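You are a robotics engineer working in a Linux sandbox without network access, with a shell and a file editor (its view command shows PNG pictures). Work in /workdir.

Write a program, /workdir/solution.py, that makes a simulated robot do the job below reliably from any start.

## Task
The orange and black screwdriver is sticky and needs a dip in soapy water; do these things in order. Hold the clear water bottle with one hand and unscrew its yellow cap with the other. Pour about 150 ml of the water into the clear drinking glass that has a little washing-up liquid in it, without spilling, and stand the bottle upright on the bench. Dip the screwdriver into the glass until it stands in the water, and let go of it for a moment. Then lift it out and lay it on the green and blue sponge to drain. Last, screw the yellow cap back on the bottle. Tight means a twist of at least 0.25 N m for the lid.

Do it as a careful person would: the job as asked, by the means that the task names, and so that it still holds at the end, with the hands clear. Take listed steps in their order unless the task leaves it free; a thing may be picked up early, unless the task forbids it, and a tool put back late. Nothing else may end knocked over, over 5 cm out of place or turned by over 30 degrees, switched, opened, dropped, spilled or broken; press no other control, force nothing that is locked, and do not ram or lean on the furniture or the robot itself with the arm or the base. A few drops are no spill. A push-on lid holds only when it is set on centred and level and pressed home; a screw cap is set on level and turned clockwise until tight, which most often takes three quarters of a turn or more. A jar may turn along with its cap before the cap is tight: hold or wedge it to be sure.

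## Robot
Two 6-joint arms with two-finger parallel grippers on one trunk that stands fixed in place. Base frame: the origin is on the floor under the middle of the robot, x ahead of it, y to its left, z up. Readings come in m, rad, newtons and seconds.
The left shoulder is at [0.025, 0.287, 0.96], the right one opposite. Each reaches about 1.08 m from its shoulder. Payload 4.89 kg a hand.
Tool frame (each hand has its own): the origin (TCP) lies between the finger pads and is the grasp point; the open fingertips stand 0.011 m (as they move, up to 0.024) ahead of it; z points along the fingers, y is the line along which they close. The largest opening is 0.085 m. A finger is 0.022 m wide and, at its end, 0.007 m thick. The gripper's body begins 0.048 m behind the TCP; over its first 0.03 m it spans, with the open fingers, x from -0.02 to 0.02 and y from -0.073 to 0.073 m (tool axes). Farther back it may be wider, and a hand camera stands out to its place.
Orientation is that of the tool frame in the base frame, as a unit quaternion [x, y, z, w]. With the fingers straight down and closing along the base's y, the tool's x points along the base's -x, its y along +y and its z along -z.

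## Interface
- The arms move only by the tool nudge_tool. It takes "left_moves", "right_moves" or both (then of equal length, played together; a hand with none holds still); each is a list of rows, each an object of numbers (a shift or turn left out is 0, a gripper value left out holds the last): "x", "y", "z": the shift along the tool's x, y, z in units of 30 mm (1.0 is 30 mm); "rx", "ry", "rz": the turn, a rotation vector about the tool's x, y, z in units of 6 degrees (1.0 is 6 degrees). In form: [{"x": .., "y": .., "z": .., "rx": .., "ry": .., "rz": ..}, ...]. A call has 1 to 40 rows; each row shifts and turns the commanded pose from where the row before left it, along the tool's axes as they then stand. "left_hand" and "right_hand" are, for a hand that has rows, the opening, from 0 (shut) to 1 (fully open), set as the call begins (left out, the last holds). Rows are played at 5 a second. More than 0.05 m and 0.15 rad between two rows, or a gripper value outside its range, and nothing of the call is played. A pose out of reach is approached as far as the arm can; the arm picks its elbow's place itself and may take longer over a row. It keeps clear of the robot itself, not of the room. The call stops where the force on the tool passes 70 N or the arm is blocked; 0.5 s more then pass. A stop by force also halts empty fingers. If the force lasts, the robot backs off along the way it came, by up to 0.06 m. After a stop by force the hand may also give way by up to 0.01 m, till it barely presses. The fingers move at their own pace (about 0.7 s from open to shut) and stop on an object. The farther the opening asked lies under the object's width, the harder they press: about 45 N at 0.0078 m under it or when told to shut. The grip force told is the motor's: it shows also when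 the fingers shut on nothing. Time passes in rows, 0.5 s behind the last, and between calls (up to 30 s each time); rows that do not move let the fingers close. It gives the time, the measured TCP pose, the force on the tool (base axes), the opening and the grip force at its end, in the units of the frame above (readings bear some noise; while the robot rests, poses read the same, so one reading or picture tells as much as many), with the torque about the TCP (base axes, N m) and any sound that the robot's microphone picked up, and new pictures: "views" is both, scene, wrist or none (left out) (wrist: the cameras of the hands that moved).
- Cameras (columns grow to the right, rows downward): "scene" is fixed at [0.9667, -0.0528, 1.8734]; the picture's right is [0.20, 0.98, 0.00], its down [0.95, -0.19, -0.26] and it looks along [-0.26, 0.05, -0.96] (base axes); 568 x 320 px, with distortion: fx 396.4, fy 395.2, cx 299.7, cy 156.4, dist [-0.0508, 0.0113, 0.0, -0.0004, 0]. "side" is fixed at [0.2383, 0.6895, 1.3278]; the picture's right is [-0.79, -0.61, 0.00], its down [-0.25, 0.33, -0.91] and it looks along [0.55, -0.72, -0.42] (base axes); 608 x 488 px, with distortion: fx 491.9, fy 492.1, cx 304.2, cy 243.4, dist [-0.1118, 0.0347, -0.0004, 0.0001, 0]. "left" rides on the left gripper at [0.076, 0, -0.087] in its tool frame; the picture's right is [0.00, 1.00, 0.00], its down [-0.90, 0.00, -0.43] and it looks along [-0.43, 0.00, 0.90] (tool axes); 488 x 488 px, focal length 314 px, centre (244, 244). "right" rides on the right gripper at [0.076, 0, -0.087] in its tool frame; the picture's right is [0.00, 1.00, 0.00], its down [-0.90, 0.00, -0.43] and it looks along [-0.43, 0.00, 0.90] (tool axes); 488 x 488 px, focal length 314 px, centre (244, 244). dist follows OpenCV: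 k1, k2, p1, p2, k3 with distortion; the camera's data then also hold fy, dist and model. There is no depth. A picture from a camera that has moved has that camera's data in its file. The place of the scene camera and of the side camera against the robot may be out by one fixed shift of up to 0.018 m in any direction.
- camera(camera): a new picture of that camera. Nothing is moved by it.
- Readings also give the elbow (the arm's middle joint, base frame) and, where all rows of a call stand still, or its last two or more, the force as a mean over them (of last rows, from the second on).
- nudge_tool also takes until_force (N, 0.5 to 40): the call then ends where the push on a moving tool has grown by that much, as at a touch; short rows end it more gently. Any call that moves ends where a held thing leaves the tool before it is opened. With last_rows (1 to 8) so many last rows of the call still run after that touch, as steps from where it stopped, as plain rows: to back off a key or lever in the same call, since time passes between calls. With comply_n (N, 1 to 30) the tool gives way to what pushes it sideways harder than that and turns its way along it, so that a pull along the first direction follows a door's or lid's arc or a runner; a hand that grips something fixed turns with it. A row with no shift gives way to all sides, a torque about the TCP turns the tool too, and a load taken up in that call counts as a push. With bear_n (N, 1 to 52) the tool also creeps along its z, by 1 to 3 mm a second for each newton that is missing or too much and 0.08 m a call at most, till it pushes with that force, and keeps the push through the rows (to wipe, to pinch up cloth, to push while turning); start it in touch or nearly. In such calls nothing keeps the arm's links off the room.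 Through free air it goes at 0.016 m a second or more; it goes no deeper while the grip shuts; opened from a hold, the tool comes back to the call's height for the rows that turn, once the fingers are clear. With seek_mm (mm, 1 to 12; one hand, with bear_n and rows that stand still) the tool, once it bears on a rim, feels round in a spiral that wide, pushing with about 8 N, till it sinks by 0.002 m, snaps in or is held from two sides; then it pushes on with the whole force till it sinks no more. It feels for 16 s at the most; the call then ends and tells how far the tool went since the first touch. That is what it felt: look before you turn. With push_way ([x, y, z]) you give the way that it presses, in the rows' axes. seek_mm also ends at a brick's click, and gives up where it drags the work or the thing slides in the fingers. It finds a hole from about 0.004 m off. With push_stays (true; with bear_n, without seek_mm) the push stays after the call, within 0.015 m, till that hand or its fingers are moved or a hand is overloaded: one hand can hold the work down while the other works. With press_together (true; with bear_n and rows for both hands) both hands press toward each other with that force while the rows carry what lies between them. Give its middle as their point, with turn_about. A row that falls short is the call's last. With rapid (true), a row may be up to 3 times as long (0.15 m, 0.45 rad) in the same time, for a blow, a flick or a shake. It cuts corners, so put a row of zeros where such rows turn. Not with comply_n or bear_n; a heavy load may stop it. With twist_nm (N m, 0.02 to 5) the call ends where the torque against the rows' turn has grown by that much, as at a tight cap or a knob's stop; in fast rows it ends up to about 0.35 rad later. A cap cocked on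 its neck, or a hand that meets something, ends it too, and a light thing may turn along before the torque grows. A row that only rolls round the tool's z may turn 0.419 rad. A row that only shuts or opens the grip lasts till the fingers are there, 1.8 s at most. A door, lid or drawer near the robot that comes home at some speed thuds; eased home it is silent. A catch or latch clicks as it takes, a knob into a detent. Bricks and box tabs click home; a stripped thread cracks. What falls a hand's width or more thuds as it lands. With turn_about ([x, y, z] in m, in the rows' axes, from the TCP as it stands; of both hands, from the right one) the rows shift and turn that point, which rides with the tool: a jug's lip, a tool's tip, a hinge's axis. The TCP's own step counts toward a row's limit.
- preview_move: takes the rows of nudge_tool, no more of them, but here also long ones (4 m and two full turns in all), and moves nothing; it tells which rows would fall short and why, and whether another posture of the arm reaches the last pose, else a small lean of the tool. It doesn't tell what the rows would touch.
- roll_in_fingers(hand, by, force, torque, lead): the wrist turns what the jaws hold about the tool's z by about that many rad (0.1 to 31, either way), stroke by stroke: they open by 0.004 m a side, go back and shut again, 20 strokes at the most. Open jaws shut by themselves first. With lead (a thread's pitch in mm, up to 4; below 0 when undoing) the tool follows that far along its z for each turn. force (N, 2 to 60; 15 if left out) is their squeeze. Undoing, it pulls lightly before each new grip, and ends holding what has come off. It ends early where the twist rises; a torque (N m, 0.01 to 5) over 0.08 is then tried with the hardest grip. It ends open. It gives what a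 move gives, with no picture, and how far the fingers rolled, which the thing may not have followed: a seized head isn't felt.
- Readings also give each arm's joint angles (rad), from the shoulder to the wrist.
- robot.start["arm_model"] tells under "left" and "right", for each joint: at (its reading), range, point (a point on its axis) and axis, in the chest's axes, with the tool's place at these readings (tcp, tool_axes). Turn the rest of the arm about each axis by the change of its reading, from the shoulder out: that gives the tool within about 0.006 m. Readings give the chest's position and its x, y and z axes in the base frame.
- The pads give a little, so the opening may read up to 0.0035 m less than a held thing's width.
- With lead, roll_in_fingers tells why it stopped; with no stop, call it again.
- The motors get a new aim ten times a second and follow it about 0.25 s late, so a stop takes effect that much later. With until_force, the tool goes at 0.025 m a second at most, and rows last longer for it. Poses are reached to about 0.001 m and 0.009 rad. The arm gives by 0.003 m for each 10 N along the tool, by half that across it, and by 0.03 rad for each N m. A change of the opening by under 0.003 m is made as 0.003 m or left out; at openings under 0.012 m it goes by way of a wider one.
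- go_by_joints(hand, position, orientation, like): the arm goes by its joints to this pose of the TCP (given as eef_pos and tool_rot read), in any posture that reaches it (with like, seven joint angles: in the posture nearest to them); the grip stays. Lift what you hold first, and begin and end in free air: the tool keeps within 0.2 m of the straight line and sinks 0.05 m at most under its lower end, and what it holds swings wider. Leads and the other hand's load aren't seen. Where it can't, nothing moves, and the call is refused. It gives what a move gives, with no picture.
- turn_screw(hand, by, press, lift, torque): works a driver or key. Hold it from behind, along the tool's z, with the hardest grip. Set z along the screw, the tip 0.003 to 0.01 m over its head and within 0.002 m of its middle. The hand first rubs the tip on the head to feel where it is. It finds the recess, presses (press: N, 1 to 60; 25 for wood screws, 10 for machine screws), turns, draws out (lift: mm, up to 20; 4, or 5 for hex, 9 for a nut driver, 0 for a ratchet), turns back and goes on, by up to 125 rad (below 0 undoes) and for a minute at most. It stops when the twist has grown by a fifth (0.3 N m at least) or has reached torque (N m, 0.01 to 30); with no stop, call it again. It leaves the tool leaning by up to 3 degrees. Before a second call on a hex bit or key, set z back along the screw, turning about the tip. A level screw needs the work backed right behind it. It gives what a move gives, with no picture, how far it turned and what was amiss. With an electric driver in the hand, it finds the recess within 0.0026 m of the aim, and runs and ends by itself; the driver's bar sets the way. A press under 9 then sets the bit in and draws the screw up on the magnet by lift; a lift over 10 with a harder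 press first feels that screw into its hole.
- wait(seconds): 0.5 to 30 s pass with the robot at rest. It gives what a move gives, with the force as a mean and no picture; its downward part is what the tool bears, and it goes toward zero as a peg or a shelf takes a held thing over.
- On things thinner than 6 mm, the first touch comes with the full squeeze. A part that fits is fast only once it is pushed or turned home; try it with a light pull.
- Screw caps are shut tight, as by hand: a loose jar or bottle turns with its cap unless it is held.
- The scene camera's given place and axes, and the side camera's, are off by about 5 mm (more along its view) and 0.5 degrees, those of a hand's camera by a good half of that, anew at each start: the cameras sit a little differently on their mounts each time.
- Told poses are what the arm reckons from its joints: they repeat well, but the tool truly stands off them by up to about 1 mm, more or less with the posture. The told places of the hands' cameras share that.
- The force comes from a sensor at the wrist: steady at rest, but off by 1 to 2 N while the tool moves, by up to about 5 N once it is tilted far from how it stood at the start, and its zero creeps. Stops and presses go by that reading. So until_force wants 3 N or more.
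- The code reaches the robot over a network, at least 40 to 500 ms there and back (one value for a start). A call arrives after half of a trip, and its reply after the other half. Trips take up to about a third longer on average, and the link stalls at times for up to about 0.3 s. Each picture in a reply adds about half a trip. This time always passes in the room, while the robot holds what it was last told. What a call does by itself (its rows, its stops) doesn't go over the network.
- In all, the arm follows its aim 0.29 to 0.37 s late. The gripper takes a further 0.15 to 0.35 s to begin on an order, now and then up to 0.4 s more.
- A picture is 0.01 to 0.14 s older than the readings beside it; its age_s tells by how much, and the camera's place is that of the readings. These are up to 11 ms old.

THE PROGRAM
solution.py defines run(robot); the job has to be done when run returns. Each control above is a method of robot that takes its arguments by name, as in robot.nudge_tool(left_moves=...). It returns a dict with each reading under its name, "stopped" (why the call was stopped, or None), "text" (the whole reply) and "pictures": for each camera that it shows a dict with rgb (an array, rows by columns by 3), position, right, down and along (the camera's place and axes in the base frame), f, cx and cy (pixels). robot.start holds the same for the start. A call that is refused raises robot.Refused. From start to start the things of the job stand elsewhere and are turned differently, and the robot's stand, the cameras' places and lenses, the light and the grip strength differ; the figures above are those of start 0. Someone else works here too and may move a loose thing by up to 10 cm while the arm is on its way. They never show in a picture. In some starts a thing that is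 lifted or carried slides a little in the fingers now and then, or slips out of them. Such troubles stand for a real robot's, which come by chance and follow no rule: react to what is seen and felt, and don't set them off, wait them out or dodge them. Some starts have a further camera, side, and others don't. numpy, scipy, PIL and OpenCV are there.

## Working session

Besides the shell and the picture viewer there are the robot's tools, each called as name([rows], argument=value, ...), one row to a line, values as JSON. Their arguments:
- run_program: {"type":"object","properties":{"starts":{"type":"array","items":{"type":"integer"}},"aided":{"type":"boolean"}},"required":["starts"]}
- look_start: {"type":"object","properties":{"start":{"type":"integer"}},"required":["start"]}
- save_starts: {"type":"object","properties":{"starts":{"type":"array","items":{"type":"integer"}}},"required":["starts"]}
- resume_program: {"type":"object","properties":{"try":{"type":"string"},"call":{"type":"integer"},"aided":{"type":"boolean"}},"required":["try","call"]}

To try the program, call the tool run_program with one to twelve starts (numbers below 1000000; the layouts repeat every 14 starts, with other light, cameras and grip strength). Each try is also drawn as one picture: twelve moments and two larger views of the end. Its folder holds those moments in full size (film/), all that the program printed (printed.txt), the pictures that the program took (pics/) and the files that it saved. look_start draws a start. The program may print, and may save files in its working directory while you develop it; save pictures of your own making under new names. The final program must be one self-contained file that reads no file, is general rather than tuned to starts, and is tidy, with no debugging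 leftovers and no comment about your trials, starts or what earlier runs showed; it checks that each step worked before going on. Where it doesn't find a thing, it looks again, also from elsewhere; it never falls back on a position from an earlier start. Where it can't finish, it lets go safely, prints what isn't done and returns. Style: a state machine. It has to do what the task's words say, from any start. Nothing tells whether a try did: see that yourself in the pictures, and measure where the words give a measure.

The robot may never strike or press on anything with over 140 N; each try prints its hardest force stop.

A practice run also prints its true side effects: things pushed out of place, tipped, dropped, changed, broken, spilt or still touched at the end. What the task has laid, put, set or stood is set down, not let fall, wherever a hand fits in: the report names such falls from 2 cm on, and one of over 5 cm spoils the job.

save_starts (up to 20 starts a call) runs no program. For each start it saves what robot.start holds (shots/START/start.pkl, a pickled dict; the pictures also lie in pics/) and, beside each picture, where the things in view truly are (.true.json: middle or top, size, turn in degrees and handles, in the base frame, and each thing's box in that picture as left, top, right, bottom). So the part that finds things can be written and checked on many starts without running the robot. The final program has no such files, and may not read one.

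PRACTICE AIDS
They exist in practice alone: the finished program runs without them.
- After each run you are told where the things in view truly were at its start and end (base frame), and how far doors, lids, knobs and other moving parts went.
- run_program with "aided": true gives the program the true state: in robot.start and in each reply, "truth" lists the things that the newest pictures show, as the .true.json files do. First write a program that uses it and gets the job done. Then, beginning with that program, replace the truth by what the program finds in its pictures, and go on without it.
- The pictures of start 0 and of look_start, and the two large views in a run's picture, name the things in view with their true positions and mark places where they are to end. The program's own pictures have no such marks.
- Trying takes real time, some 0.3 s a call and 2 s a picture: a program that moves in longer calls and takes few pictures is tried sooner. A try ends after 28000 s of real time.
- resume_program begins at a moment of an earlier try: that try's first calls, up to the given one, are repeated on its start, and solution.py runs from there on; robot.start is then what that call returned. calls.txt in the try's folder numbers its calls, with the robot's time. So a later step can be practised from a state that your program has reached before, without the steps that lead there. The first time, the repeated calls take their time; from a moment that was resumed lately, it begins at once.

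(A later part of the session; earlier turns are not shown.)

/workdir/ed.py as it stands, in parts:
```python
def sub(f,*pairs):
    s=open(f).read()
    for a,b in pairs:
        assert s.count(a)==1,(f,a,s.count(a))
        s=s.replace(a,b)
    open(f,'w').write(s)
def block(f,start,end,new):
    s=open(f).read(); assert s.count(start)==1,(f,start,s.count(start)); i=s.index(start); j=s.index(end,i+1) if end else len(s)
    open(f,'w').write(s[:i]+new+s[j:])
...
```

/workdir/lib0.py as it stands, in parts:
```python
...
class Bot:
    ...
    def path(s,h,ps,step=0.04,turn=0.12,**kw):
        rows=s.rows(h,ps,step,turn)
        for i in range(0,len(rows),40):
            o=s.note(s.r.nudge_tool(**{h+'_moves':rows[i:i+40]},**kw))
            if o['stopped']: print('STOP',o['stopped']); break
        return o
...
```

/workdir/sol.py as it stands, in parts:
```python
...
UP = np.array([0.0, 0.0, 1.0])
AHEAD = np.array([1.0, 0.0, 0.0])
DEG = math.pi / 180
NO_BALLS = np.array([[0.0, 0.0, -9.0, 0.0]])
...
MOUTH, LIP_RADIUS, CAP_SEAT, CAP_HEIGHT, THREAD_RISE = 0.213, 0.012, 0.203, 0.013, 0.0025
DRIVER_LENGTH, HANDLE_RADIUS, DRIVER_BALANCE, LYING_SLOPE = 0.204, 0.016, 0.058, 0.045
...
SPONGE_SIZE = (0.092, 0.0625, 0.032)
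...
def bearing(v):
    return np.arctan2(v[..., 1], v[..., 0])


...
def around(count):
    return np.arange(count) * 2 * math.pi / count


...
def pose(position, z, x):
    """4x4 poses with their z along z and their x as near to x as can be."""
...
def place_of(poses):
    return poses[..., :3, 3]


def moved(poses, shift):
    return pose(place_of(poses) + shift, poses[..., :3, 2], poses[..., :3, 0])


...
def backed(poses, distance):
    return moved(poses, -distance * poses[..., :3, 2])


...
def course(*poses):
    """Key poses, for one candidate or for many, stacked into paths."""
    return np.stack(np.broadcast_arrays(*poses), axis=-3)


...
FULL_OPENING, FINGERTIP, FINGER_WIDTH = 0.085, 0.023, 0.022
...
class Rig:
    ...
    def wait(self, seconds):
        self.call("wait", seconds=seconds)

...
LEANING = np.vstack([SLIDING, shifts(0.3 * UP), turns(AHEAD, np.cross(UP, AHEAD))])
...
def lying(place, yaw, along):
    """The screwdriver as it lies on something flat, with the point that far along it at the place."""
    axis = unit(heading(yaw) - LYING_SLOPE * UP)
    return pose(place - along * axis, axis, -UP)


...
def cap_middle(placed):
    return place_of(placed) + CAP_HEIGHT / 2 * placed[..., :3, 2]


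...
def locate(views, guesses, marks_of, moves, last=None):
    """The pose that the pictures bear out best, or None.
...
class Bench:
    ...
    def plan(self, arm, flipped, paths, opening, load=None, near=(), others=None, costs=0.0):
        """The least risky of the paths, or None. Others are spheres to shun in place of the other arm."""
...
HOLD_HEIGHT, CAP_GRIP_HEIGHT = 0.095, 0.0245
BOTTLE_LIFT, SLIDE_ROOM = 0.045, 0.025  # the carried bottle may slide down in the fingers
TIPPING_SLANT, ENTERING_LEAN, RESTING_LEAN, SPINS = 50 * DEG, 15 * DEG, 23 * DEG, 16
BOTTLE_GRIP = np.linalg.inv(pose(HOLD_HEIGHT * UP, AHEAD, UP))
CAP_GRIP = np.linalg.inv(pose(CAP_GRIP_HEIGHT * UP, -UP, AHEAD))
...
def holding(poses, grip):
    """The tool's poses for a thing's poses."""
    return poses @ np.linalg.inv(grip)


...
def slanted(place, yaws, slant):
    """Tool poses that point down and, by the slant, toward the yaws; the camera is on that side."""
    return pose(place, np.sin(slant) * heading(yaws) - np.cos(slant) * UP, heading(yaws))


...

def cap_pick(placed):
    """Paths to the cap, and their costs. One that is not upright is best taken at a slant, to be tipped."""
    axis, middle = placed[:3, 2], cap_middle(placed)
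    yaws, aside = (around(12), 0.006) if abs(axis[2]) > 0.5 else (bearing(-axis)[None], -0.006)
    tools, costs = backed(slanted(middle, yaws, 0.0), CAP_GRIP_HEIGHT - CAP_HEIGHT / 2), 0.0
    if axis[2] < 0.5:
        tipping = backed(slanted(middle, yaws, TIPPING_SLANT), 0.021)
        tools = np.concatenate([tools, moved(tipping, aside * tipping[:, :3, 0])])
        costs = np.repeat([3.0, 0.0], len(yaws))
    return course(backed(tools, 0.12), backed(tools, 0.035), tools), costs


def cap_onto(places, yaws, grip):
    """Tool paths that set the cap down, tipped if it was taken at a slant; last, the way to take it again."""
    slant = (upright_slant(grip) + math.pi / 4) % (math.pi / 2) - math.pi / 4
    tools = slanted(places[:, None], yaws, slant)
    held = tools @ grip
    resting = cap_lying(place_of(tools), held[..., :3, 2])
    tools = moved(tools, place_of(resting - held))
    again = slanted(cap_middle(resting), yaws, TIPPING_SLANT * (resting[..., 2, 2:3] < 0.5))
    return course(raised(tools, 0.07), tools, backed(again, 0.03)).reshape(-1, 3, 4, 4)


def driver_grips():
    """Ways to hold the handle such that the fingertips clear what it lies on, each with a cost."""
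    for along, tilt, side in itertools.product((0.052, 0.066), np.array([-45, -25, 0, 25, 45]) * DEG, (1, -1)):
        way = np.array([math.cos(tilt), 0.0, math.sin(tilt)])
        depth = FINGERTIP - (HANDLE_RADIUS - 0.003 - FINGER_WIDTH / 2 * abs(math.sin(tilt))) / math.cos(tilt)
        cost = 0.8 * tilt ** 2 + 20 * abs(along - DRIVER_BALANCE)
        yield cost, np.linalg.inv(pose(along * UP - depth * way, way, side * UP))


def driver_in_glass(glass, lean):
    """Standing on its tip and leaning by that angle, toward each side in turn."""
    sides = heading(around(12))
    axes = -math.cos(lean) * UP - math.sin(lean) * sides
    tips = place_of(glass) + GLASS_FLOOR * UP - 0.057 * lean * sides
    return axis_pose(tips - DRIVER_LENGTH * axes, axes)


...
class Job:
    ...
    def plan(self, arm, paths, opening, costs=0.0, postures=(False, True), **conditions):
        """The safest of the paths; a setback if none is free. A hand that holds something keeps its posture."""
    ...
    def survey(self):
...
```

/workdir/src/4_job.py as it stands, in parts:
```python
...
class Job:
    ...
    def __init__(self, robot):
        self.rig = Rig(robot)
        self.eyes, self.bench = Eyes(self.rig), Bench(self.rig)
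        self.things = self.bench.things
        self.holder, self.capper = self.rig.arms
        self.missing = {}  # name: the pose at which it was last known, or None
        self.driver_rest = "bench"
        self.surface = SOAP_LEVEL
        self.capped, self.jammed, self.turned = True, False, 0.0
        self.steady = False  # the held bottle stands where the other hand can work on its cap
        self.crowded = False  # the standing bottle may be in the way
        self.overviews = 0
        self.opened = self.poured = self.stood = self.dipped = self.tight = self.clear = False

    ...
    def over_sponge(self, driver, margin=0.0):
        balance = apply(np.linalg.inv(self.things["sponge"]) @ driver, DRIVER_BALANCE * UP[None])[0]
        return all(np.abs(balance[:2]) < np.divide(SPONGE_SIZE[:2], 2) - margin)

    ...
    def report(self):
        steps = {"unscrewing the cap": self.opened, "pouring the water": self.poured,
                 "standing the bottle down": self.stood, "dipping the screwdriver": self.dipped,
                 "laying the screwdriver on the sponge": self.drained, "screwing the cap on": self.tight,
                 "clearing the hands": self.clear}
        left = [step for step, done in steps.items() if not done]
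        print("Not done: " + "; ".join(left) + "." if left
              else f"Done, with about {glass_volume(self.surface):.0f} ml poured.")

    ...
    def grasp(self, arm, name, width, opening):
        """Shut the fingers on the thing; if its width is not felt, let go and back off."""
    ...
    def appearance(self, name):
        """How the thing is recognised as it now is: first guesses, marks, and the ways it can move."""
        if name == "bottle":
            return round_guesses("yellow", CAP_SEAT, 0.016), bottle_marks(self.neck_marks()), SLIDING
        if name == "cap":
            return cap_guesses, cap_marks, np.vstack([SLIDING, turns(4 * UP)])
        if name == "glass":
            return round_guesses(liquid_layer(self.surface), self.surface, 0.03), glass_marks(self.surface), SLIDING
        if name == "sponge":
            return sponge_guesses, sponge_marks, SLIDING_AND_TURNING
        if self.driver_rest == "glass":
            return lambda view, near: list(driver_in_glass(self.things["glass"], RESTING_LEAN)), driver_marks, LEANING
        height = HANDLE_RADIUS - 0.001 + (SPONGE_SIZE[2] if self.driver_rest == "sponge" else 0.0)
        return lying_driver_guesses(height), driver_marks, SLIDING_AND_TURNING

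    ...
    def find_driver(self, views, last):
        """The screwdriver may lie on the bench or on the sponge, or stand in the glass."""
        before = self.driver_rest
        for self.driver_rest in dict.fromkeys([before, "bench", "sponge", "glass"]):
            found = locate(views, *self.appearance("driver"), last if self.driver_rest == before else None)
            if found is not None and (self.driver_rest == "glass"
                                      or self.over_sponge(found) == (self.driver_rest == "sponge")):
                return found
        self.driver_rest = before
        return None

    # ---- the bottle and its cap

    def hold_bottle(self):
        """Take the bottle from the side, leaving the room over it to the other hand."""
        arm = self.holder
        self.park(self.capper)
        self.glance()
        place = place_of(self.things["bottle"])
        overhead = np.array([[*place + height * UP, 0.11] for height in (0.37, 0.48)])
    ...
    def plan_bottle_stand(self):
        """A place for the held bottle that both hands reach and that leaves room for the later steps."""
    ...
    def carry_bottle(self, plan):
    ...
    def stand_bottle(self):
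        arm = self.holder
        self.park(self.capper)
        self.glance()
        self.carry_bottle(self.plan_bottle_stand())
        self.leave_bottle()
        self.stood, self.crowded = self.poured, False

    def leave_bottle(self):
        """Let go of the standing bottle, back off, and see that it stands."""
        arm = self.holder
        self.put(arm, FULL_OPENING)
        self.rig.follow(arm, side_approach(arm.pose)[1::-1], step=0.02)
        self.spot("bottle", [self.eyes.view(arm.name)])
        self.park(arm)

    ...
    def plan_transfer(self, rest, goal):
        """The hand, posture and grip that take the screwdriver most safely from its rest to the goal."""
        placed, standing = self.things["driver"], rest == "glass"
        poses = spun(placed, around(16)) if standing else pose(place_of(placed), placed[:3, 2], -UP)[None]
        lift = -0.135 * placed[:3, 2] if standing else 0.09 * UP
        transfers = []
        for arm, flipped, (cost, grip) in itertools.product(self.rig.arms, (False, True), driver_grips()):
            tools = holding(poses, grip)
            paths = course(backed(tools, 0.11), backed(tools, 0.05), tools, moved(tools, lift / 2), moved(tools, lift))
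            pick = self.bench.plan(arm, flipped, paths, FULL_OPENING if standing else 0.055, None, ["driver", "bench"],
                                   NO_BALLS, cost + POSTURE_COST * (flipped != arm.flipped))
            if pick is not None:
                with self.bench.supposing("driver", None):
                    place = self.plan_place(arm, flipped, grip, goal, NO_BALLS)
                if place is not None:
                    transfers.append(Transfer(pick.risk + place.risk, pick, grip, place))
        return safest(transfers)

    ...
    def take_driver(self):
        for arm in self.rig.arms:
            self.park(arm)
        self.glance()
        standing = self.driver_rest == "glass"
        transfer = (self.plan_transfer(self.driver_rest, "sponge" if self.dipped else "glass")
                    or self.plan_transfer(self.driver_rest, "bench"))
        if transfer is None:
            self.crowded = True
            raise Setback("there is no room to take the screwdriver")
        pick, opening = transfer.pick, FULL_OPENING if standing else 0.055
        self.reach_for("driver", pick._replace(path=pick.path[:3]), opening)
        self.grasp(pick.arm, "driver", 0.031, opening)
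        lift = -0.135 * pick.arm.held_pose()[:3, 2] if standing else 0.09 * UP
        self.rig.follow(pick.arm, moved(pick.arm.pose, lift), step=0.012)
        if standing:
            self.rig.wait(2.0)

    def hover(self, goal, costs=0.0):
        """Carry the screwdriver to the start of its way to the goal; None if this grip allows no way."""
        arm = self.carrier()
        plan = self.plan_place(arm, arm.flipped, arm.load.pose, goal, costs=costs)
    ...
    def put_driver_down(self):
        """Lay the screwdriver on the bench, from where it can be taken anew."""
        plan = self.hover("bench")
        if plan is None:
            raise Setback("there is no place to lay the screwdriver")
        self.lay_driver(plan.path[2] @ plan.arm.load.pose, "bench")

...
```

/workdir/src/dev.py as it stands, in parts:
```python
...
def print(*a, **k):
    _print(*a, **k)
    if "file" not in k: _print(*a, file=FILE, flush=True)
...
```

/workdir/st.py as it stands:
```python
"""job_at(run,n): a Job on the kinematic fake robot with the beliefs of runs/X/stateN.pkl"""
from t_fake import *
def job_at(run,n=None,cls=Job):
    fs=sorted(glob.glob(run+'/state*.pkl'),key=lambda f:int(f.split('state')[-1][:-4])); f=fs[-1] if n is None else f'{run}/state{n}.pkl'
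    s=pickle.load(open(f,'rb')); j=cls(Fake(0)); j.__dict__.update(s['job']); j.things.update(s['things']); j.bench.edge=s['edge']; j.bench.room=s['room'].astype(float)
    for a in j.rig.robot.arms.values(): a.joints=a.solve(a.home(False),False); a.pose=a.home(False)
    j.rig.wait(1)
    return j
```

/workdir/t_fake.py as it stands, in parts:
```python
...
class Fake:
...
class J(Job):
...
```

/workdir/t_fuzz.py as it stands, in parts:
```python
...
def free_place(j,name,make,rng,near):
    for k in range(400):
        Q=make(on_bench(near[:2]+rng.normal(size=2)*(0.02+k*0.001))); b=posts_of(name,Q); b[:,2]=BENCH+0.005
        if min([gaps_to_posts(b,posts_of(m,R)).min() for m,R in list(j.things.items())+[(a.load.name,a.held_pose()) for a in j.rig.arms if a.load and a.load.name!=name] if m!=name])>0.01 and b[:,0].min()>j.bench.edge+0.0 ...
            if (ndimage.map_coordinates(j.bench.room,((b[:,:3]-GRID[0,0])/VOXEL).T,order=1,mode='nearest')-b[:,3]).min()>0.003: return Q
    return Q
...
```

View /workdir/v/fz.png

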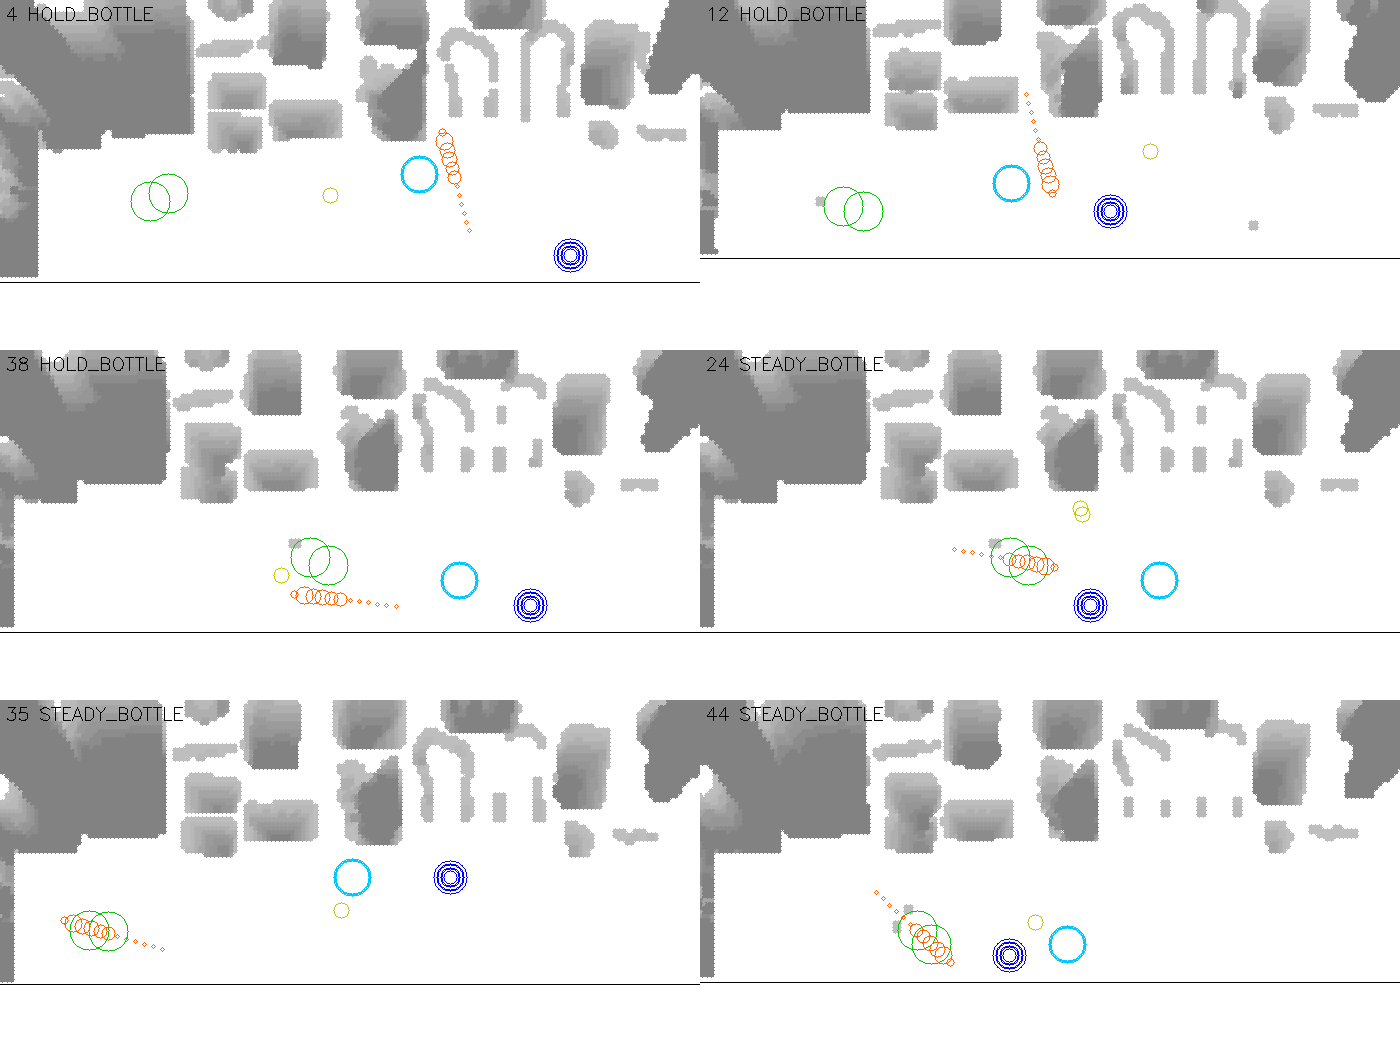

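```bash
cd /workdir && export OMP_NUM_THREADS=1 && cat > t_drop.py <<'E'
from t_fuzz import *
def grips(alongs,tilts):
    def g(*a):
        for along,tilt,side in itertools.product(alongs,np.array(tilts)*DEG,(1,-1)):
            way=np.array([math.cos(tilt),0.0,math.sin(tilt)])
            depth=FINGERTIP-(HANDLE_RADIUS-0.003-FINGER_WIDTH/2*abs(math.sin(tilt)))/math.cos(tilt)
            yield 0.8*tilt**2+20*abs(along-DRIVER_BALANCE),np.linalg.inv(pose(along*UP-depth*way,way,side*UP))
    return g
def can(j,G,opening):
    placed=j.things['driver']; poses=pose(place_of(placed),placed[:3,2],-UP)[None]
    tools=np.concatenate([holding(poses,g) for c,g in G()]); lift=0.09*UP
    paths=course(backed(tools,0.11),backed(tools,0.05),tools,moved(tools,lift/2),moved(tools,lift))
    return any(j.bench.plan(a,fl,paths,opening,None,['driver','bench'],NO_BALLS) is not None for a in j.rig.arms for fl in (False,True))
def job(st):
    f=Fake(st); j=J(f); j.st=st; j.seed=0; j.survey(); rng=np.random.default_rng(st); out=[]
    j.things.pop('bottle')
    for k in range(40):
        c=place_of(j.things[['glass','sponge'][k%2]])+rng.normal(size=3)*0.07
        j.things['driver']=free_place(j,'driver',lambda q:lying(q+0.015*UP,rng.uniform(0,7),0.05),rng,c)
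        T=[-45,-25,0,25,45]
        out.append([can(j,grips((0.052,0.066),T),0.055),can(j,grips((0.052,0.066),T),0.045),can(j,grips((0.02,0.036,0.052,0.066,0.09),T),0.055),can(j,grips((0.02,0.036,0.052,0.066,0.09),T),0.045),can(j,grips((0.02,0.036,0.052,0.066,0.09),T+[-60,60]),0.045)])
    return out
if __name__=='__main__':
    R=np.array(Pool(4).map(job,range(14))); print(R.mean(axis=(0,1)), R[:,0::2].mean(axis=(0,1)), R[:,1::2].mean(axis=(0,1)))
E
time python3 t_drop.py
```

```text
[0.92  0.95  0.98  0.984 0.984] [0.904 0.936 0.975 0.979 0.979] [0.936 0.964 0.986 0.989 0.989]
real	0m20.815s
user	0m39.954s
sys	0m0.949s
```

```bash
cd /workdir && cp -r src src_bak_0745 && sed -n 288,299p src/4_job.py && cat ed.py && cat > v/e1.py <<'E'
import sys; sys.path.insert(0,'/workdir')
from ed import *
block(B,'def cap_pick(placed):','def cap_onto(','''def cap_pick(placed):
    """Paths to the cap, and their costs. The lesser slant only gives room; the greater one is for tipping it."""
    axis, middle = placed[:3, 2], cap_middle(placed)
    on_side = abs(axis[2]) < 0.5
    yaws = bearing(-axis) + around(2) if on_side else around(12)
    choices = [(0.0, yaws, 3.0 * (axis[2] < 0.5)), (DODGING_SLANT, yaws, 4.0)]
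    if axis[2] < 0.5:
        choices.append((TIPPING_SLANT, yaws[:1] if on_side else yaws, 0.0))
    tools, costs = [], []
    for slant, ways, cost in choices:
        offset = [-0.006 if on_side else 0.006, 0.0, -0.021] if slant else [0.0, 0.0, CAP_HEIGHT / 2 - CAP_GRIP_HEIGHT]
        tools.append(slanted(middle, ways, slant) @ pose(offset, UP, AHEAD))
        costs += [cost] * len(ways)
    tools = np.concatenate(tools)
    return course(backed(tools, 0.12), backed(tools, 0.035), tools), np.array(costs)


''')
sub(B,('TIPPING_SLANT, ENTERING_LEAN, RESTING_LEAN, SPINS = 50 * DEG, 15 * DEG, 23 * DEG, 16\n',
'''DODGING_SLANT, TIPPING_SLANT = 35 * DEG, 50 * DEG
ENTERING_LEAN, RESTING_LEAN, SPINS = 15 * DEG, 23 * DEG, 16
'''),
('''def driver_grips():
    """Ways to hold the handle such that the fingertips clear what it lies on, each with a cost."""
    for along, tilt, side in itertools.product((0.052, 0.066), np.array([-45, -25, 0, 25, 45]) * DEG, (1, -1)):
''','''def driver_grips(anywhere):
    """Ways to hold the handle, near its balance or anywhere, with the fingertips clear of what it lies on."""
    places = (0.02, 0.036, 0.052, 0.066, 0.09) if anywhere else (0.052, 0.066)
    for along, tilt, side in itertools.product(places, np.array([-45, -25, 0, 25, 45]) * DEG, (1, -1)):
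'''))
sub(J,('''        for arm, flipped, (cost, grip) in itertools.product(self.rig.arms, (False, True), driver_grips()):
''','''        grips = driver_grips(anywhere=goal == "bench" and not standing)
        for arm, flipped, (cost, grip) in itertools.product(self.rig.arms, (False, True), grips):
'''),
('''        transfer = (self.plan_transfer(self.driver_rest, "sponge" if self.dipped else "glass")
                    or self.plan_transfer(self.driver_rest, "bench"))
''','''        direct = self.plan_transfer(self.driver_rest, "sponge" if self.dipped else "glass")
        transfer = direct or self.plan_transfer(self.driver_rest, "bench")
'''),
('self.grasp(pick.arm, "driver", 0.031, opening)','self.grasp(pick.arm, "driver", 0.029, opening)'),
('''        if standing:
            self.rig.wait(2.0)

''','''        if standing:
            self.rig.wait(2.0)
        if direct is None:
            self.put_driver_down()

'''),
('self.opened = self.poured = self.stood = self.dipped','self.opened = self.poured = self.dipped'),
('''        steps = {"unscrewing the cap"''','''        stood = self.poured and "bottle" in self.things and "bottle" not in self.missing
        steps = {"unscrewing the cap"'''),
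('"standing the bottle down": self.stood,','"standing the bottle down": stood,'),
('''        self.carry_bottle(self.plan_bottle_stand())
        self.leave_bottle()
        self.stood, self.crowded = self.poured, False
''','''        self.carry_bottle(self.plan_bottle_stand())
        self.crowded = False
        self.leave_bottle()
'''),
('''        if self.driver_rest == "glass":
            return lambda view, near: list(driver_in_glass(self.things["glass"], RESTING_LEAN)), driver_marks, LEANING
        height = HANDLE_RADIUS - 0.001 + (SPONGE_SIZE[2] if self.driver_rest == "sponge" else 0.0)
''','''        return self.driver_appearance(self.driver_rest)

    def driver_appearance(self, rest):
        if rest == "glass":
            return lambda view, near: list(driver_in_glass(self.things["glass"], RESTING_LEAN)), driver_marks, LEANING
        height = HANDLE_RADIUS - 0.001 + (SPONGE_SIZE[2] if rest == "sponge" else 0.0)
'''))
block(J,'        before = self.driver_rest\n','    # ---- the bottle and its cap','''        for rest in dict.fromkeys([self.driver_rest, "bench", "sponge", "glass"]):
            found = locate(views, *self.driver_appearance(rest), last if rest == self.driver_rest else None)
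            if found is not None and (rest == "glass" or self.over_sponge(found) == (rest == "sponge")):
                self.driver_rest = rest
                return found
        return None

''')
E
python3 v/e1.py; grep -n "stood" src/*.py st.py; grep -h "grip_width\|opening" runs/023*/*/log.txt 2>/dev/null | head -3; ls runs/023* | head -20
```

```text
            swing = 10 * np.concatenate([np.cross(across, place_of(placed - arm.pose)), across])
            moves, angles = np.vstack([shifts(ahead, 0.5 * along), swing]), [0.0, -0.25, 0.25, -0.5, 0.5]
        sighting = fit(views, marks, placed, moves)
        if sighting.quality < SURE:
            for slide, angle in itertools.product(np.arange(-2, 3) * 0.013, angles):
                slip = pose(np.zeros(3), np.array([math.sin(angle), 0.0, math.cos(angle)]), AHEAD)
                other = fit(views, marks, backed(arm.pose @ slip @ arm.load.pose, slide), moves)
                sighting = max(sighting, other, key=lambda each: each.quality)
        seen = sighting.quality > SURE - 0.1
        if seen and (name == "driver" or length(place_of(sighting.pose - placed)) > 0.003):
            arm.note_grip(sighting.pose)
        return seen
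def sub(f,*pairs):
    s=open(f).read()
    for a,b in pairs:
        assert s.count(a)==1,(f,a,s.count(a))
        s=s.replace(a,b)
    open(f,'w').write(s)
def block(f,start,end,new):
    s=open(f).read(); assert s.count(start)==1,(f,start,s.count(start)); i=s.index(start); j=s.index(end,i+1) if end else len(s)
    open(f,'w').write(s[:i]+new+s[j:])
C,S,B,J=('/workdir/src/'+n+'.py' for n in('1_core','2_sight','3_bench','4_job'))
src/4_job.py:102:        stood = self.poured and "bottle" in self.things and "bottle" not in self.missing
src/4_job.py:104:                 "standing the bottle down": stood, "dipping the screwdriver": self.dipped,
src/dev.py:98:                    pickle.dump(dict(n=NCALL[0], job={k: v for k, v in job.__dict__.items() if k in ("missing","driver_rest","surface","capped","opened","poured","stood","dipped","jammed","turned","crowded","overviews","steady","tight","clear")}, things=job.things, edge=job.bench.edge,
runs/023_start109:
calls.txt
film
film.png
log.txt
pics
printed.txt
solution.py
state121.pkl
state13.pkl
state133.pkl
state142.pkl
state156.pkl
state168.pkl
state178.pkl
state186.pkl
state195.pkl
state209.pkl
state216.pkl
state22.pkl
```

```bash
cd /workdir && cat src/2_sight.py
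```

```text
# ---------------------------------------------------------------- sight

GRID_STEP, FAR = 0.004, 9.0
GRID = on_bench(np.stack(np.meshgrid(np.arange(0.4, 1.15, GRID_STEP), np.arange(-0.85, 0.85, GRID_STEP),
                                     indexing="ij"), axis=-1))


class View:
    """One picture as layers that tell how far each pixel has a colour, from 0 to 1.

    Colours count relative to the bench's, which takes out the light and the camera's cast.
    """

    def __init__(self, picture, placed, tint, screens):
        self.camera, self.place, self.axes = picture, place_of(placed), placed[:3, :3].T
        self.size = np.array(picture["rgb"].shape[1::-1])
        self.screen = self.depths_of(screens)
        logs = np.log(cv2.GaussianBlur(picture["rgb"].astype(np.float32), (0, 0), 0.7) + 6)
        red, blue, light = logs[..., 0] - logs[..., 1], logs[..., 2] - logs[..., 1], logs[..., 1]
        self.tint = tint or self._bench_tint(red, blue)
        red, blue = red - self.tint[0], blue - self.tint[1]
        wooden = (np.abs(red) < 0.05) & (np.abs(blue) < 0.08)
        light = light - np.median(light[wooden] if wooden.any() else light)
        green = ramp(-red, 0.2, 0.5) * ramp(-blue, -0.15, 0.05)
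        self.layers = {
            "red": red, "cool": blue, "shade": 2.0 * light,
            "bare": (wooden & (np.abs(light + 0.1) < 0.5)).astype(np.float32),
            "yellow": ramp(0.5 * light - blue, 0.15, 0.55) * ramp(red, 0.3, 0.2) * ramp(red, -0.35, -0.2),
            "orange": ramp(red, 0.08, 0.28) * ramp(red, 0.8, 0.6) * ramp(blue, -0.7, -0.45),
            "green": green, "dark": ramp(-light, 0.1, 1.0),
            "soap": ramp(blue - 0.5 * red, 0.04, 0.2) * ramp(red, -0.5, -0.3),
            "water": ramp(blue - 0.5 * red, 0.08, 0.3),
            "pale": ramp(np.maximum(blue, 0) - red, 0.08, 0.3),
            "black": np.maximum(ramp(-light, 0.1, 0.55) * ramp(blue - red, 0.0, 0.16), ramp(-light, 0.6, 1.0)) * (1 - green),
        }

    def depths_of(self, balls):
        """For each pixel, how far away the nearest of the spheres is that covers it."""
        depths = np.full(self.size[::-1], FAR, np.float32)
        local = (balls[:, :3] - self.place) @ self.axes.T
        for ball, radius in sorted(zip(local, balls[:, 3]), key=lambda pair: -pair[0][2]):
            if ball[2] > 1.2 * radius and length(ball[:2]) < 2 * ball[2]:
                side = unit(np.cross(ball, [0.3, 1.0, 0.0]))
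                circle = heading(around(16))[:, :2] @ [side, np.cross(unit(ball), side)]
                rim = self.project(self.place + (ball + radius * circle) @ self.axes)
                cv2.fillConvexPoly(depths, np.clip(rim, -3000, 3000).round().astype(np.int32), float(ball[2] - radius))
        return depths

    def screened(self, balls):
        """The same view, in which these spheres too hide what lies behind them."""
        view = copy.copy(self)
        view.screen = np.minimum(self.screen, self.depths_of(balls))
        return view

    def _bench_tint(self, red, blue):
        spots = GRID[(np.abs(GRID[..., 0] - 0.76) < 0.08) & (np.abs(GRID[..., 1]) < 0.55)]
        pixels = self.project(spots[self.sees(spots)])
        if len(pixels) < 50:
            return float(np.median(red)), float(np.median(blue))
        return tuple(float(np.median(self._pick(layer, pixels))) for layer in (red, blue))

    def depth(self, points):
        return (points - self.place) @ self.axes[2]

    def scale(self, point):
        """Pixels to the metre at that point."""
        return self.camera["f"] / max(self.depth(point), 0.02)

    def project(self, points):
        local = (points - self.place) @ self.axes.T
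        slope = np.clip(local[..., :2] / np.maximum(local[..., 2:], 1e-4), -30, 30)
        if "dist" in self.camera:
            k1, k2, _, _, k3 = self.camera["dist"]
            square = np.minimum(dot(slope, slope), 1.5)
            slope = slope * (1 + square * (k1 + square * (k2 + square * k3)))
        focal = [self.camera["f"], self.camera.get("fy", self.camera["f"])]
        return slope * focal + [self.camera["cx"] - 0.5, self.camera["cy"] - 0.5]

    @staticmethod
    def _pick(image, pixels, order=1):
        return ndimage.map_coordinates(image, [pixels[..., 1], pixels[..., 0]], order=order, mode="nearest")

    def sample(self, layer, pixels):
        return self._pick(self.layers[layer], pixels)

    def sees(self, points):
        """Which points lie in the picture and are not behind the robot."""
        pixels, depth = self.project(points), self.depth(points)
        inside = np.all((pixels > 2) & (pixels < self.size - 3), axis=-1) & (depth > 0.02)
        return inside & (depth < self._pick(self.screen, pixels, order=0))

    def from_above(self, layer, height):
        """The layer as a map of the plane at that height over the bench."""
        points = GRID + height * UP
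        return self.sample(layer, self.project(points)) * self.sees(points)

    def blobs(self, layer, height, radius, near, count=8, within=0.14):
        """Places at that height where a patch of the colour about that large stands out."""
        plan = self.from_above(layer, height)
        width = 0.65 * radius / GRID_STEP
        score = ndimage.gaussian_filter(plan, width) - ndimage.gaussian_filter(plan, 2 * width)
        peaks = (score == ndimage.maximum_filter(score, round(2 * width) + 1)) & (score > 0.04)
        if near is not None:
            peaks &= length(level(GRID - near)) < within
        return GRID[peaks][np.argsort(-score[peaks])[:count]]


# A mark is a stretch of a thing's outline: points in the thing's frame, their outward normals in
# the picture, the layer that shows it, and the width of the line if it is no edge but a line.
Mark = namedtuple("Mark", "layer points normals width", defaults=[0.0])
Sighting = namedtuple("Sighting", "pose quality distance")
SURE, FAMILIAR = 0.68, 0.2


def hoops(profile, count=32):
    circle = heading(around(count))
    return np.vstack([radius * circle + along * UP for along, radius in profile])


def normals_of(tangents):
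    return unit(tangents[:, ::-1] * [1, -1])


def normals_along(view, placed, line):
    return normals_of(np.gradient(view.project(apply(placed, line)), axis=0))


def outline(view, placed, cloud, count=48):
    """Points evenly spread round the silhouette of a convex cloud, and their normals."""
    pixels = view.project(apply(placed, cloud))
    loop = cv2.convexHull(pixels.astype(np.float32), returnPoints=False)[:, 0]
    loop = np.append(loop, loop[0])
    walked = np.concatenate([[0], np.cumsum(length(np.diff(pixels[loop], axis=0)))])
    at = np.linspace(0, walked[-1], count, endpoint=False)
    spread = np.stack([np.interp(at, walked, column) for column in np.hstack([cloud, pixels])[loop].T], axis=-1)
    normals = normals_of(np.roll(spread[:, 3:], -1, axis=0) - np.roll(spread[:, 3:], 1, axis=0))
    return spread[:, :3], normals * np.sign(dot(normals, spread[:, 3:] - spread[:, 3:].mean(axis=0)))


def solid(layer, cloud):
    """The marks of a convex thing of one colour."""
    return lambda view, placed: [Mark(layer, *outline(view, placed, cloud))]


cap_marks = solid("yellow", hoops(CAP))
capped_marks = solid("yellow", hoops(np.vstack([RING, CAP + [CAP_SEAT, 0]])))
sponge_marks = solid("green", np.array(
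    [np.sign(spoke) * (np.array([SPONGE_SIZE[0], SPONGE_SIZE[1], 0]) / 2 - 0.008) * [1, 1, 0] + 0.008 * spoke + z * UP
     for spoke in heading(around(16) + 0.2) for z in (SPONGE_SIZE[2] - 0.007, SPONGE_SIZE[2])]))


def ring_marks(view, placed):
    """The open bottle shows, from close by, by its mouth and the near half of the yellow ring under it."""
    if view.scale(place_of(placed) + MOUTH * placed[:3, 2]) < 650:
        return []
    facing = bearing(apply(np.linalg.inv(placed), view.place[None])[0])
    points, normals = outline(view, placed, hoops(RING))
    near = points @ heading(facing) > -0.004
    arc = 0.015 * heading(facing + np.linspace(-1.3, 1.3, 16)) + RING[:, 0].mean() * UP
    mouth = outline(view, placed, hoops([[MOUTH - 0.0005, LIP_RADIUS + 0.0005]]), 16)
    return [Mark("yellow", points[near], normals[near]), Mark("yellow", arc, normals_along(view, placed, arc), 0.004),
            Mark("shade", *mouth, 0.0015)]


def bottle_marks(neck_marks):
    """The standing bottle shows by its neck, backed up by its white and green label."""
    def marks(view, placed):
        neck = neck_marks(view, placed)
        return neck and neck + [Mark("pale", *outline(view, placed, hoops(LABEL), 28))]
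    return marks


def held_ring(view, expected, thickness):
    """Where the foot of the yellow band round the held bottle's neck is, by the holding hand's camera.

    The band lies across the top of the picture, centred like the fingers; its width gives the distance.
    """
    focal, middle = view.camera["f"], view.project(expected[None])[0, 0]
    yellow = ndimage.binary_opening(view.layers["yellow"][:view.size[1] // 2] > 0.7, np.ones((7, 3)))
    labels, _ = ndimage.label(cv2.morphologyEx(yellow.astype(np.uint8), cv2.MORPH_CLOSE, np.ones((1, 15))))
    for label in np.unique(labels[:, round(middle)])[1:]:
        rows, columns = np.nonzero(labels == label)
        aside = np.abs(columns - middle) + 0.5
        depth = RING[0, 1] * math.hypot(1, focal / aside.max())
        foot = rows[aside > 0.9 * aside.max()].max()
        height = len(rows) / np.ptp(columns) * depth / focal
        if 0.05 < depth < 0.125 and np.ptp(columns) > 1.6 * aside.max() and height < 1.6 * thickness:
            return view.place + depth * np.array([0.0, (foot - view.camera["cy"]) / focal, 1.0]) @ view.axes
    return None


def liquid_column(surface):
    heights = np.array([GLASS_FLOOR, surface])
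    return np.column_stack([heights, np.interp(heights, *GLASS_INSIDE.T)])


def liquid_layer(surface):
    return "soap" if surface < SOAP_LEVEL + 0.01 else "water"


def glass_marks(surface):
    """The glass shows by the blue liquid that reaches up to surface, and by its thin dark rim."""
    def marks(view, placed):
        rim = outline(view, placed, hoops([[GLASS_RIM - 0.001, GLASS_RADIUS]]), 32)
        liquid = outline(view, placed, hoops(liquid_column(surface)))
        return [Mark(liquid_layer(surface), *liquid), Mark("shade", *rim, 0.002)]
    return marks


def driver_marks(view, placed):
    points, normals = outline(view, placed, hoops(HANDLE, 24), 72)
    from_black = np.abs(points[:, 2] - np.mean(HANDLE_BANDS)) - np.ptp(HANDLE_BANDS) / 2
    marks = [Mark(layer, points[part], normals[part])
             for layer, part in (("orange", from_black > 0.002), ("black", from_black < -0.004))]
    forward = unit(np.diff(view.project(apply(placed, np.array([0 * UP, 0.1 * UP]))), axis=0))
    facing = bearing(apply(np.linalg.inv(placed), view.place[None])[0])
    for along, sign in zip(HANDLE_BANDS, (1, -1)):
        arc = np.interp(along, *HANDLE.T) * heading(facing + np.linspace(-0.9, 0.9, 7)) + along * UP
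        marks.append(Mark("orange", arc, np.repeat(sign * forward, len(arc), axis=0)))
    shaft = np.linspace(0.115, DRIVER_LENGTH - 0.004, 16)[:, None] * UP
    return marks + [Mark("shade", shaft, normals_along(view, placed, shaft), 0.006)]


def finger_marks(view, placed):
    """Edges of the open fingers' dark pads, as the hand's own camera sees them."""
    edges = np.array([[[.0125, .0425, -.024], [.0125, .0425, .004]], [[.007, .0425, .01], [-.006, .0425, .01]],
                      [[-.011, .0425, .005], [-.011, .0425, -.024]], [[.011, .0485, -.0276], [.011, .0445, -.0276]]])
    lines = [np.linspace(*edge, 8) for edge in np.vstack([edges[:, ::-1], edges * [1, -1, 1]])]
    return [Mark("dark", line, normals_along(view, placed, line)) for line in lines]


def trace(view, placed, mark, reach):
    """Where across the mark, within reach, the picture shows it: offsets in pixels, and strengths."""
    points = apply(placed, mark.points)
    scale = view.scale(points.mean(axis=0))
    span = 2.0 + reach * scale
    offsets = np.linspace(-span, span, 2 * min(20, math.ceil(1.5 * span)) + 1)
    pixels = view.project(points)[:, None] + offsets[:, None] * mark.normals[:, None]

    def across(shift):
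        return view.sample(mark.layer, pixels + shift * mark.normals[:, None])

    if mark.width:
        half = max(0.8, mark.width * scale / 2)
        core = np.stack([across(part * half) for part in (-0.5, 0.0, 0.5)])
        response = 1.5 * np.minimum(*(np.abs(core - across(side * (half + 2))).mean(axis=0) for side in (-1, 1)))
    else:
        half = max(2.0, 0.25 * span)
        response = (across(-half) + across(-half / 2) - across(half / 2) - across(half)) / 2
    best = np.argmax(response * (1 - 0.3 * np.abs(offsets) / span), axis=1)[:, None]
    strength = np.take_along_axis(response, best, axis=1)
    weights = np.maximum(response - 0.7 * strength, 0) * (np.abs(offsets - offsets[best]) <= 2 * half) + 1e-9
    return (weights * offsets).sum(axis=1) / weights.sum(axis=1), strength[:, 0]


def fit(views, marks_of, guess, moves, reaches=(0.014, 0.008, 0.004, 0.004), trust=0.02):
    """Shift and turn a thing from its guessed pose until its marks lie on the pictures' edges.

    Each row of moves is a way in which it is free: a shift and a turn about its origin, in the
    base's axes. The quality is the share of the marks in view that the pictures bear out.
    """
    def posed(amounts):
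        shift, turn = np.split(amounts @ moves, 2)
        axes = Rotation.from_rotvec(turn).as_matrix() @ guess[:3, :3]
        return pose(place_of(guess) + shift, axes[:, 2], axes[:, 0])

    amounts = np.zeros(len(moves))
    for reach in reaches:
        placed, rows, total = posed(amounts), [], 0
        nudged = np.stack([posed(amounts + 1e-4 * way) for way in np.eye(len(moves))])
        for view in views:
            for mark in marks_of(view, placed):
                total += len(mark.points)
                seen = view.sees(apply(placed, mark.points))
                if not seen.any():
                    continue
                mark = mark._replace(points=mark.points[seen], normals=mark.normals[seen])
                scale = view.scale(place_of(placed))
                offsets, strengths = trace(view, placed, mark, reach)
                flow = view.project(apply(nudged, mark.points)) - view.project(apply(placed, mark.points))
                slopes = dot(flow, mark.normals)[..., 0].T / 1e-4
                spread = np.full(len(offsets), 0.7 + reach * scale / 4)
                rows.append(np.column_stack([offsets, strengths, spread, slopes]))
        if sum(map(len, rows)) <= 0.3 * total / len(views):
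            return Sighting(guess, 0.0, math.inf)
        rows = np.vstack(rows)
        (offsets, strengths, spread), slopes = rows[:, :3].T, rows[:, 3:]
        change = np.zeros(len(moves))
        for _ in range(6):
            weights = ramp(strengths, 0.2, 0.6) / (spread ** 2 + (offsets - slopes @ change) ** 2)
            stiffness = np.eye(len(moves)) / trust ** 2
            change = np.linalg.solve(slopes.T * weights @ slopes + stiffness,
                                     slopes.T * weights @ offsets - stiffness @ amounts)
        amounts = amounts + change
    agreed = ramp(strengths, 0.12, 0.35) * ramp(np.abs(offsets - slopes @ change) / spread, 2.2, 1.4)
    quality = agreed.sum() / max(len(agreed), 0.6 * total / len(views))
    placed = posed(amounts)
    return Sighting(placed, quality, min(length(place_of(placed) - view.place) for view in views))


def shifts(*ways):
    return np.array([np.concatenate([way, np.zeros(3)]) for way in ways])


def turns(*ways):
    """Turns, sized so that a unit moves a point 0.1 m from the origin as far as a unit shift."""
    return np.array([np.concatenate([np.zeros(3), 10 * way]) for way in ways])


SLIDING = shifts(AHEAD, np.cross(UP, AHEAD))
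SLIDING_AND_TURNING = np.vstack([SLIDING, turns(UP)])
LEANING = np.vstack([SLIDING, shifts(0.3 * UP), turns(AHEAD, np.cross(UP, AHEAD))])


def upright(place, yaw=0.0):
    return pose(on_bench(place), UP, heading(yaw))


def lying(place, yaw, along):
    """The screwdriver as it lies on something flat, with the point that far along it at the place."""
    axis = unit(heading(yaw) - LYING_SLOPE * UP)
    return pose(place - along * axis, axis, -UP)


def cap_lying(place, axis):
    """The cap on the bench with its middle over the place: upright, on its side or upside down."""
    middle = on_bench(place) + np.interp(np.abs(axis[..., 2:]), [0, 1], [CAP[0, 1], CAP_HEIGHT / 2]) * UP
    return axis_pose(middle - CAP_HEIGHT / 2 * axis, axis)


def cap_middle(placed):
    return place_of(placed) + CAP_HEIGHT / 2 * placed[..., :3, 2]


def cap_guesses(view, near):
    return [cap_lying(spot, axis) for spot in view.blobs("yellow", CAP_HEIGHT / 2, 0.016, near, 5)
            for axis in (UP, *heading(around(8)[:4]))]


def cap_way_round(view, placed, last):
    """The cap's pose with its top at the right end. Upside down, it shows a dark hollow in a bright rim."""
    axis, middle = placed[:3, 2], cap_middle(placed)
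    if abs(axis[2]) < 0.5:
        return cap_lying(middle, math.copysign(1, axis @ last[:3, 2]) * axis)
    rim, inside = (view.sample("shade", view.project(on_bench(middle) + hoops([[CAP_HEIGHT, r] for r in radii])))
                   for radii in ((0.013, 0.0145), (0.003, 0.006, 0.009)))
    return cap_lying(middle, -UP if np.percentile(rim, 75) - np.percentile(inside, 25) > 0.75 else UP)


def round_guesses(layer, height, radius):
    return lambda view, near: [upright(spot) for spot in view.blobs(layer, height, radius, near)]


def sponge_guesses(view, near):
    return [upright(spot, yaw) for spot in view.blobs("green", SPONGE_SIZE[2], 0.035, near, 3) for yaw in around(8)[:4]]


def lying_driver_guesses(height):
    """Any two orange patches as far apart as the handle's ends, with black between them."""
    def guesses(view, near):
        found = []
        patches = view.blobs("orange", height, 0.012, near, count=14, within=0.24) + height * UP
        for rear, front in itertools.permutations(patches, 2):
            middle = (rear + front) / 2
            if abs(length(front - rear) - 0.085) < 0.016 and view.sample("black", view.project(middle[None])) > 0.25:
                found.append(lying(middle, bearing(front - rear), 0.051))
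        return found
    return guesses


def locate(views, guesses, marks_of, moves, last=None):
    """The pose that the pictures bear out best, or None.

    If the last known pose is given, look only near it, and take less proof that the thing is still there.
    """
    near = None if last is None else place_of(last)

    def sighted(view, guess):
        sighting = fit([view], marks_of, guess, moves)
        if last is None or length(place_of(sighting.pose) - near) > 0.025:
            return sighting
        aligned = ramp(abs(sighting.pose[:3, 2] @ last[:3, 2]), 0.8, 1.0)
        return sighting._replace(quality=sighting.quality + FAMILIAR * aligned)

    sightings = [[sighted(view, guess) for guess in guesses(view, near) + [last] if guess is not None] for view in views]

    def backers(sighting):
        for view, others in zip(views, sightings):
            alike = [other for other in others if length(place_of(other.pose - sighting.pose)) < 0.05]
            if alike:
                yield view, max(alike, key=lambda other: other.quality)

    good = [sighting for each in sightings for sighting in each if sighting.quality > SURE]
    if not good:
        return None
    best = max(good, key=lambda sighting: sum(max(0.0, other.quality - 0.45) for _, other in backers(sighting)))
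    witnesses = [(view, other) for view, other in backers(best) if other.quality > SURE - 0.1]
    best = max((other for _, other in witnesses), key=lambda other: (other.quality - 0.4) / other.distance)
    close = [view for view, other in witnesses if other.distance < 1.6 * best.distance]
    return fit(close, marks_of, best.pose, moves).pose if len(close) > 1 else best.pose


def water_level(before, after, glass, level_before):
    """How high the water stands: up to where the glass's far wall has changed its colour."""
    heights = np.arange(level_before, GLASS_RIM - 0.008, 0.0005)
    arc = heading(bearing(place_of(glass) - after.place) + np.linspace(-1.2, 1.2, 25))
    wall = place_of(glass) + np.interp(heights, *GLASS_INSIDE.T)[:, None, None] * arc + heights[:, None, None] * UP
    red, cool = (after.sample(layer, after.project(wall)) - before.sample(layer, before.project(wall))
                 for layer in ("red", "cool"))
    changed = ramp(np.hypot(red, cool), 0.05, 0.22).mean(axis=1)
    return heights[np.argmax(np.cumsum(changed - 0.45))]


def front_edge(views):
    """The x at which the bench's wood gives way to the redder floor, on the robot's side."""
    steps = np.zeros(len(GRID) - 6)
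    for view in views:
        seen = view.sees(GRID) & (np.abs(GRID[..., 1]) < 0.55)
        red, bare = view.from_above("red", 0.0), view.from_above("bare", 0.0)
        rise = np.clip(red[:-6] - red[6:], -0.05, 0.08) * bare[6:] * (seen[:-6] & seen[6:])
        steps += rise.sum(axis=1)
    return GRID[3 + np.argmax(ndimage.uniform_filter1d(steps, 5)), 0, 0]


def clutter_heights(views, things, top=0.11):
    """How high other things may stand at each place: no higher than where bare wood shows behind."""
    balls = np.vstack([carried(placed, balls_along(PROFILES[name], 0.008)) + [0, 0, 0, 0.004] if name in PROFILES
                       else [[*place_of(placed) + 0.016 * UP, 0.06]] for name, placed in things.items()])
    for view in views:
        view.layers["known"] = (view.depths_of(balls) < FAR).astype(np.float32)
        view.layers["unknown"] = 1 - view.layers["known"]
    filled, heights = np.ones(GRID.shape[:2], bool), np.zeros(GRID.shape[:2])
    for height in np.arange(8) * top / 8:
        bare, known, unknown = (np.max([view.from_above(layer, height) for view in views], axis=0)
                                for layer in ("bare", "known", "unknown"))
        filled &= (bare < 0.9) & ((unknown > 0.5) | (known < 0.5))
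        heights += top / 8 * ndimage.binary_opening(ndimage.binary_closing(filled), np.ones((3, 3)))
    return heights


class Eyes:
    """Takes the pictures, and keeps each camera's tint and its true pose on what carries it."""

    def __init__(self, rig):
        self.rig = rig
        self.tints, self.mounts = {}, {}

    def view(self, camera):
        picture = self.rig.picture(camera)
        carrier = next((arm.pose for arm in self.rig.arms if arm.name == camera), np.eye(4))
        told = pose(*(np.array(picture[name]) for name in ("position", "along", "right")))
        mount = self.mounts.setdefault(camera, np.linalg.inv(carrier) @ told)
        screens = np.vstack([arm.balls(arm.joints, arm.opening, None) for arm in self.rig.arms])
        view = View(dict(picture, name=camera), carrier @ mount, self.tints.get(camera), screens)
        self.tints[camera] = view.tint
        return view

    def correct(self, camera, views, shift):
        """Note, also in the views that it took, that the camera sits off by this shift on its carrier."""
        for view in views:
            view.place = view.place + shift @ self.mounts[camera][:3, :3] @ view.axes
        self.mounts[camera] = moved(self.mounts[camera], shift)

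    def calibrate(self, camera, views):
        """Find a hand camera's place from its open fingers, which alone stay dark in all its views."""
        views = [view for view in views if view.camera["name"] == camera]
        if views:
            picture = dict(views[0].camera, rgb=np.max([view.camera["rgb"] for view in views], axis=0))
            backlit = View(picture, self.mounts[camera], self.tints[camera], NO_BALLS)
            fingers = fit([backlit], finger_marks, np.eye(4), shifts(*np.eye(3)), (0.008, 0.004, 0.002, 0.001))
            if fingers.quality > 0.5:
                return self.correct(camera, views, -place_of(fingers.pose))
        raise Setback(f"the {camera} camera does not show its fingers")
```

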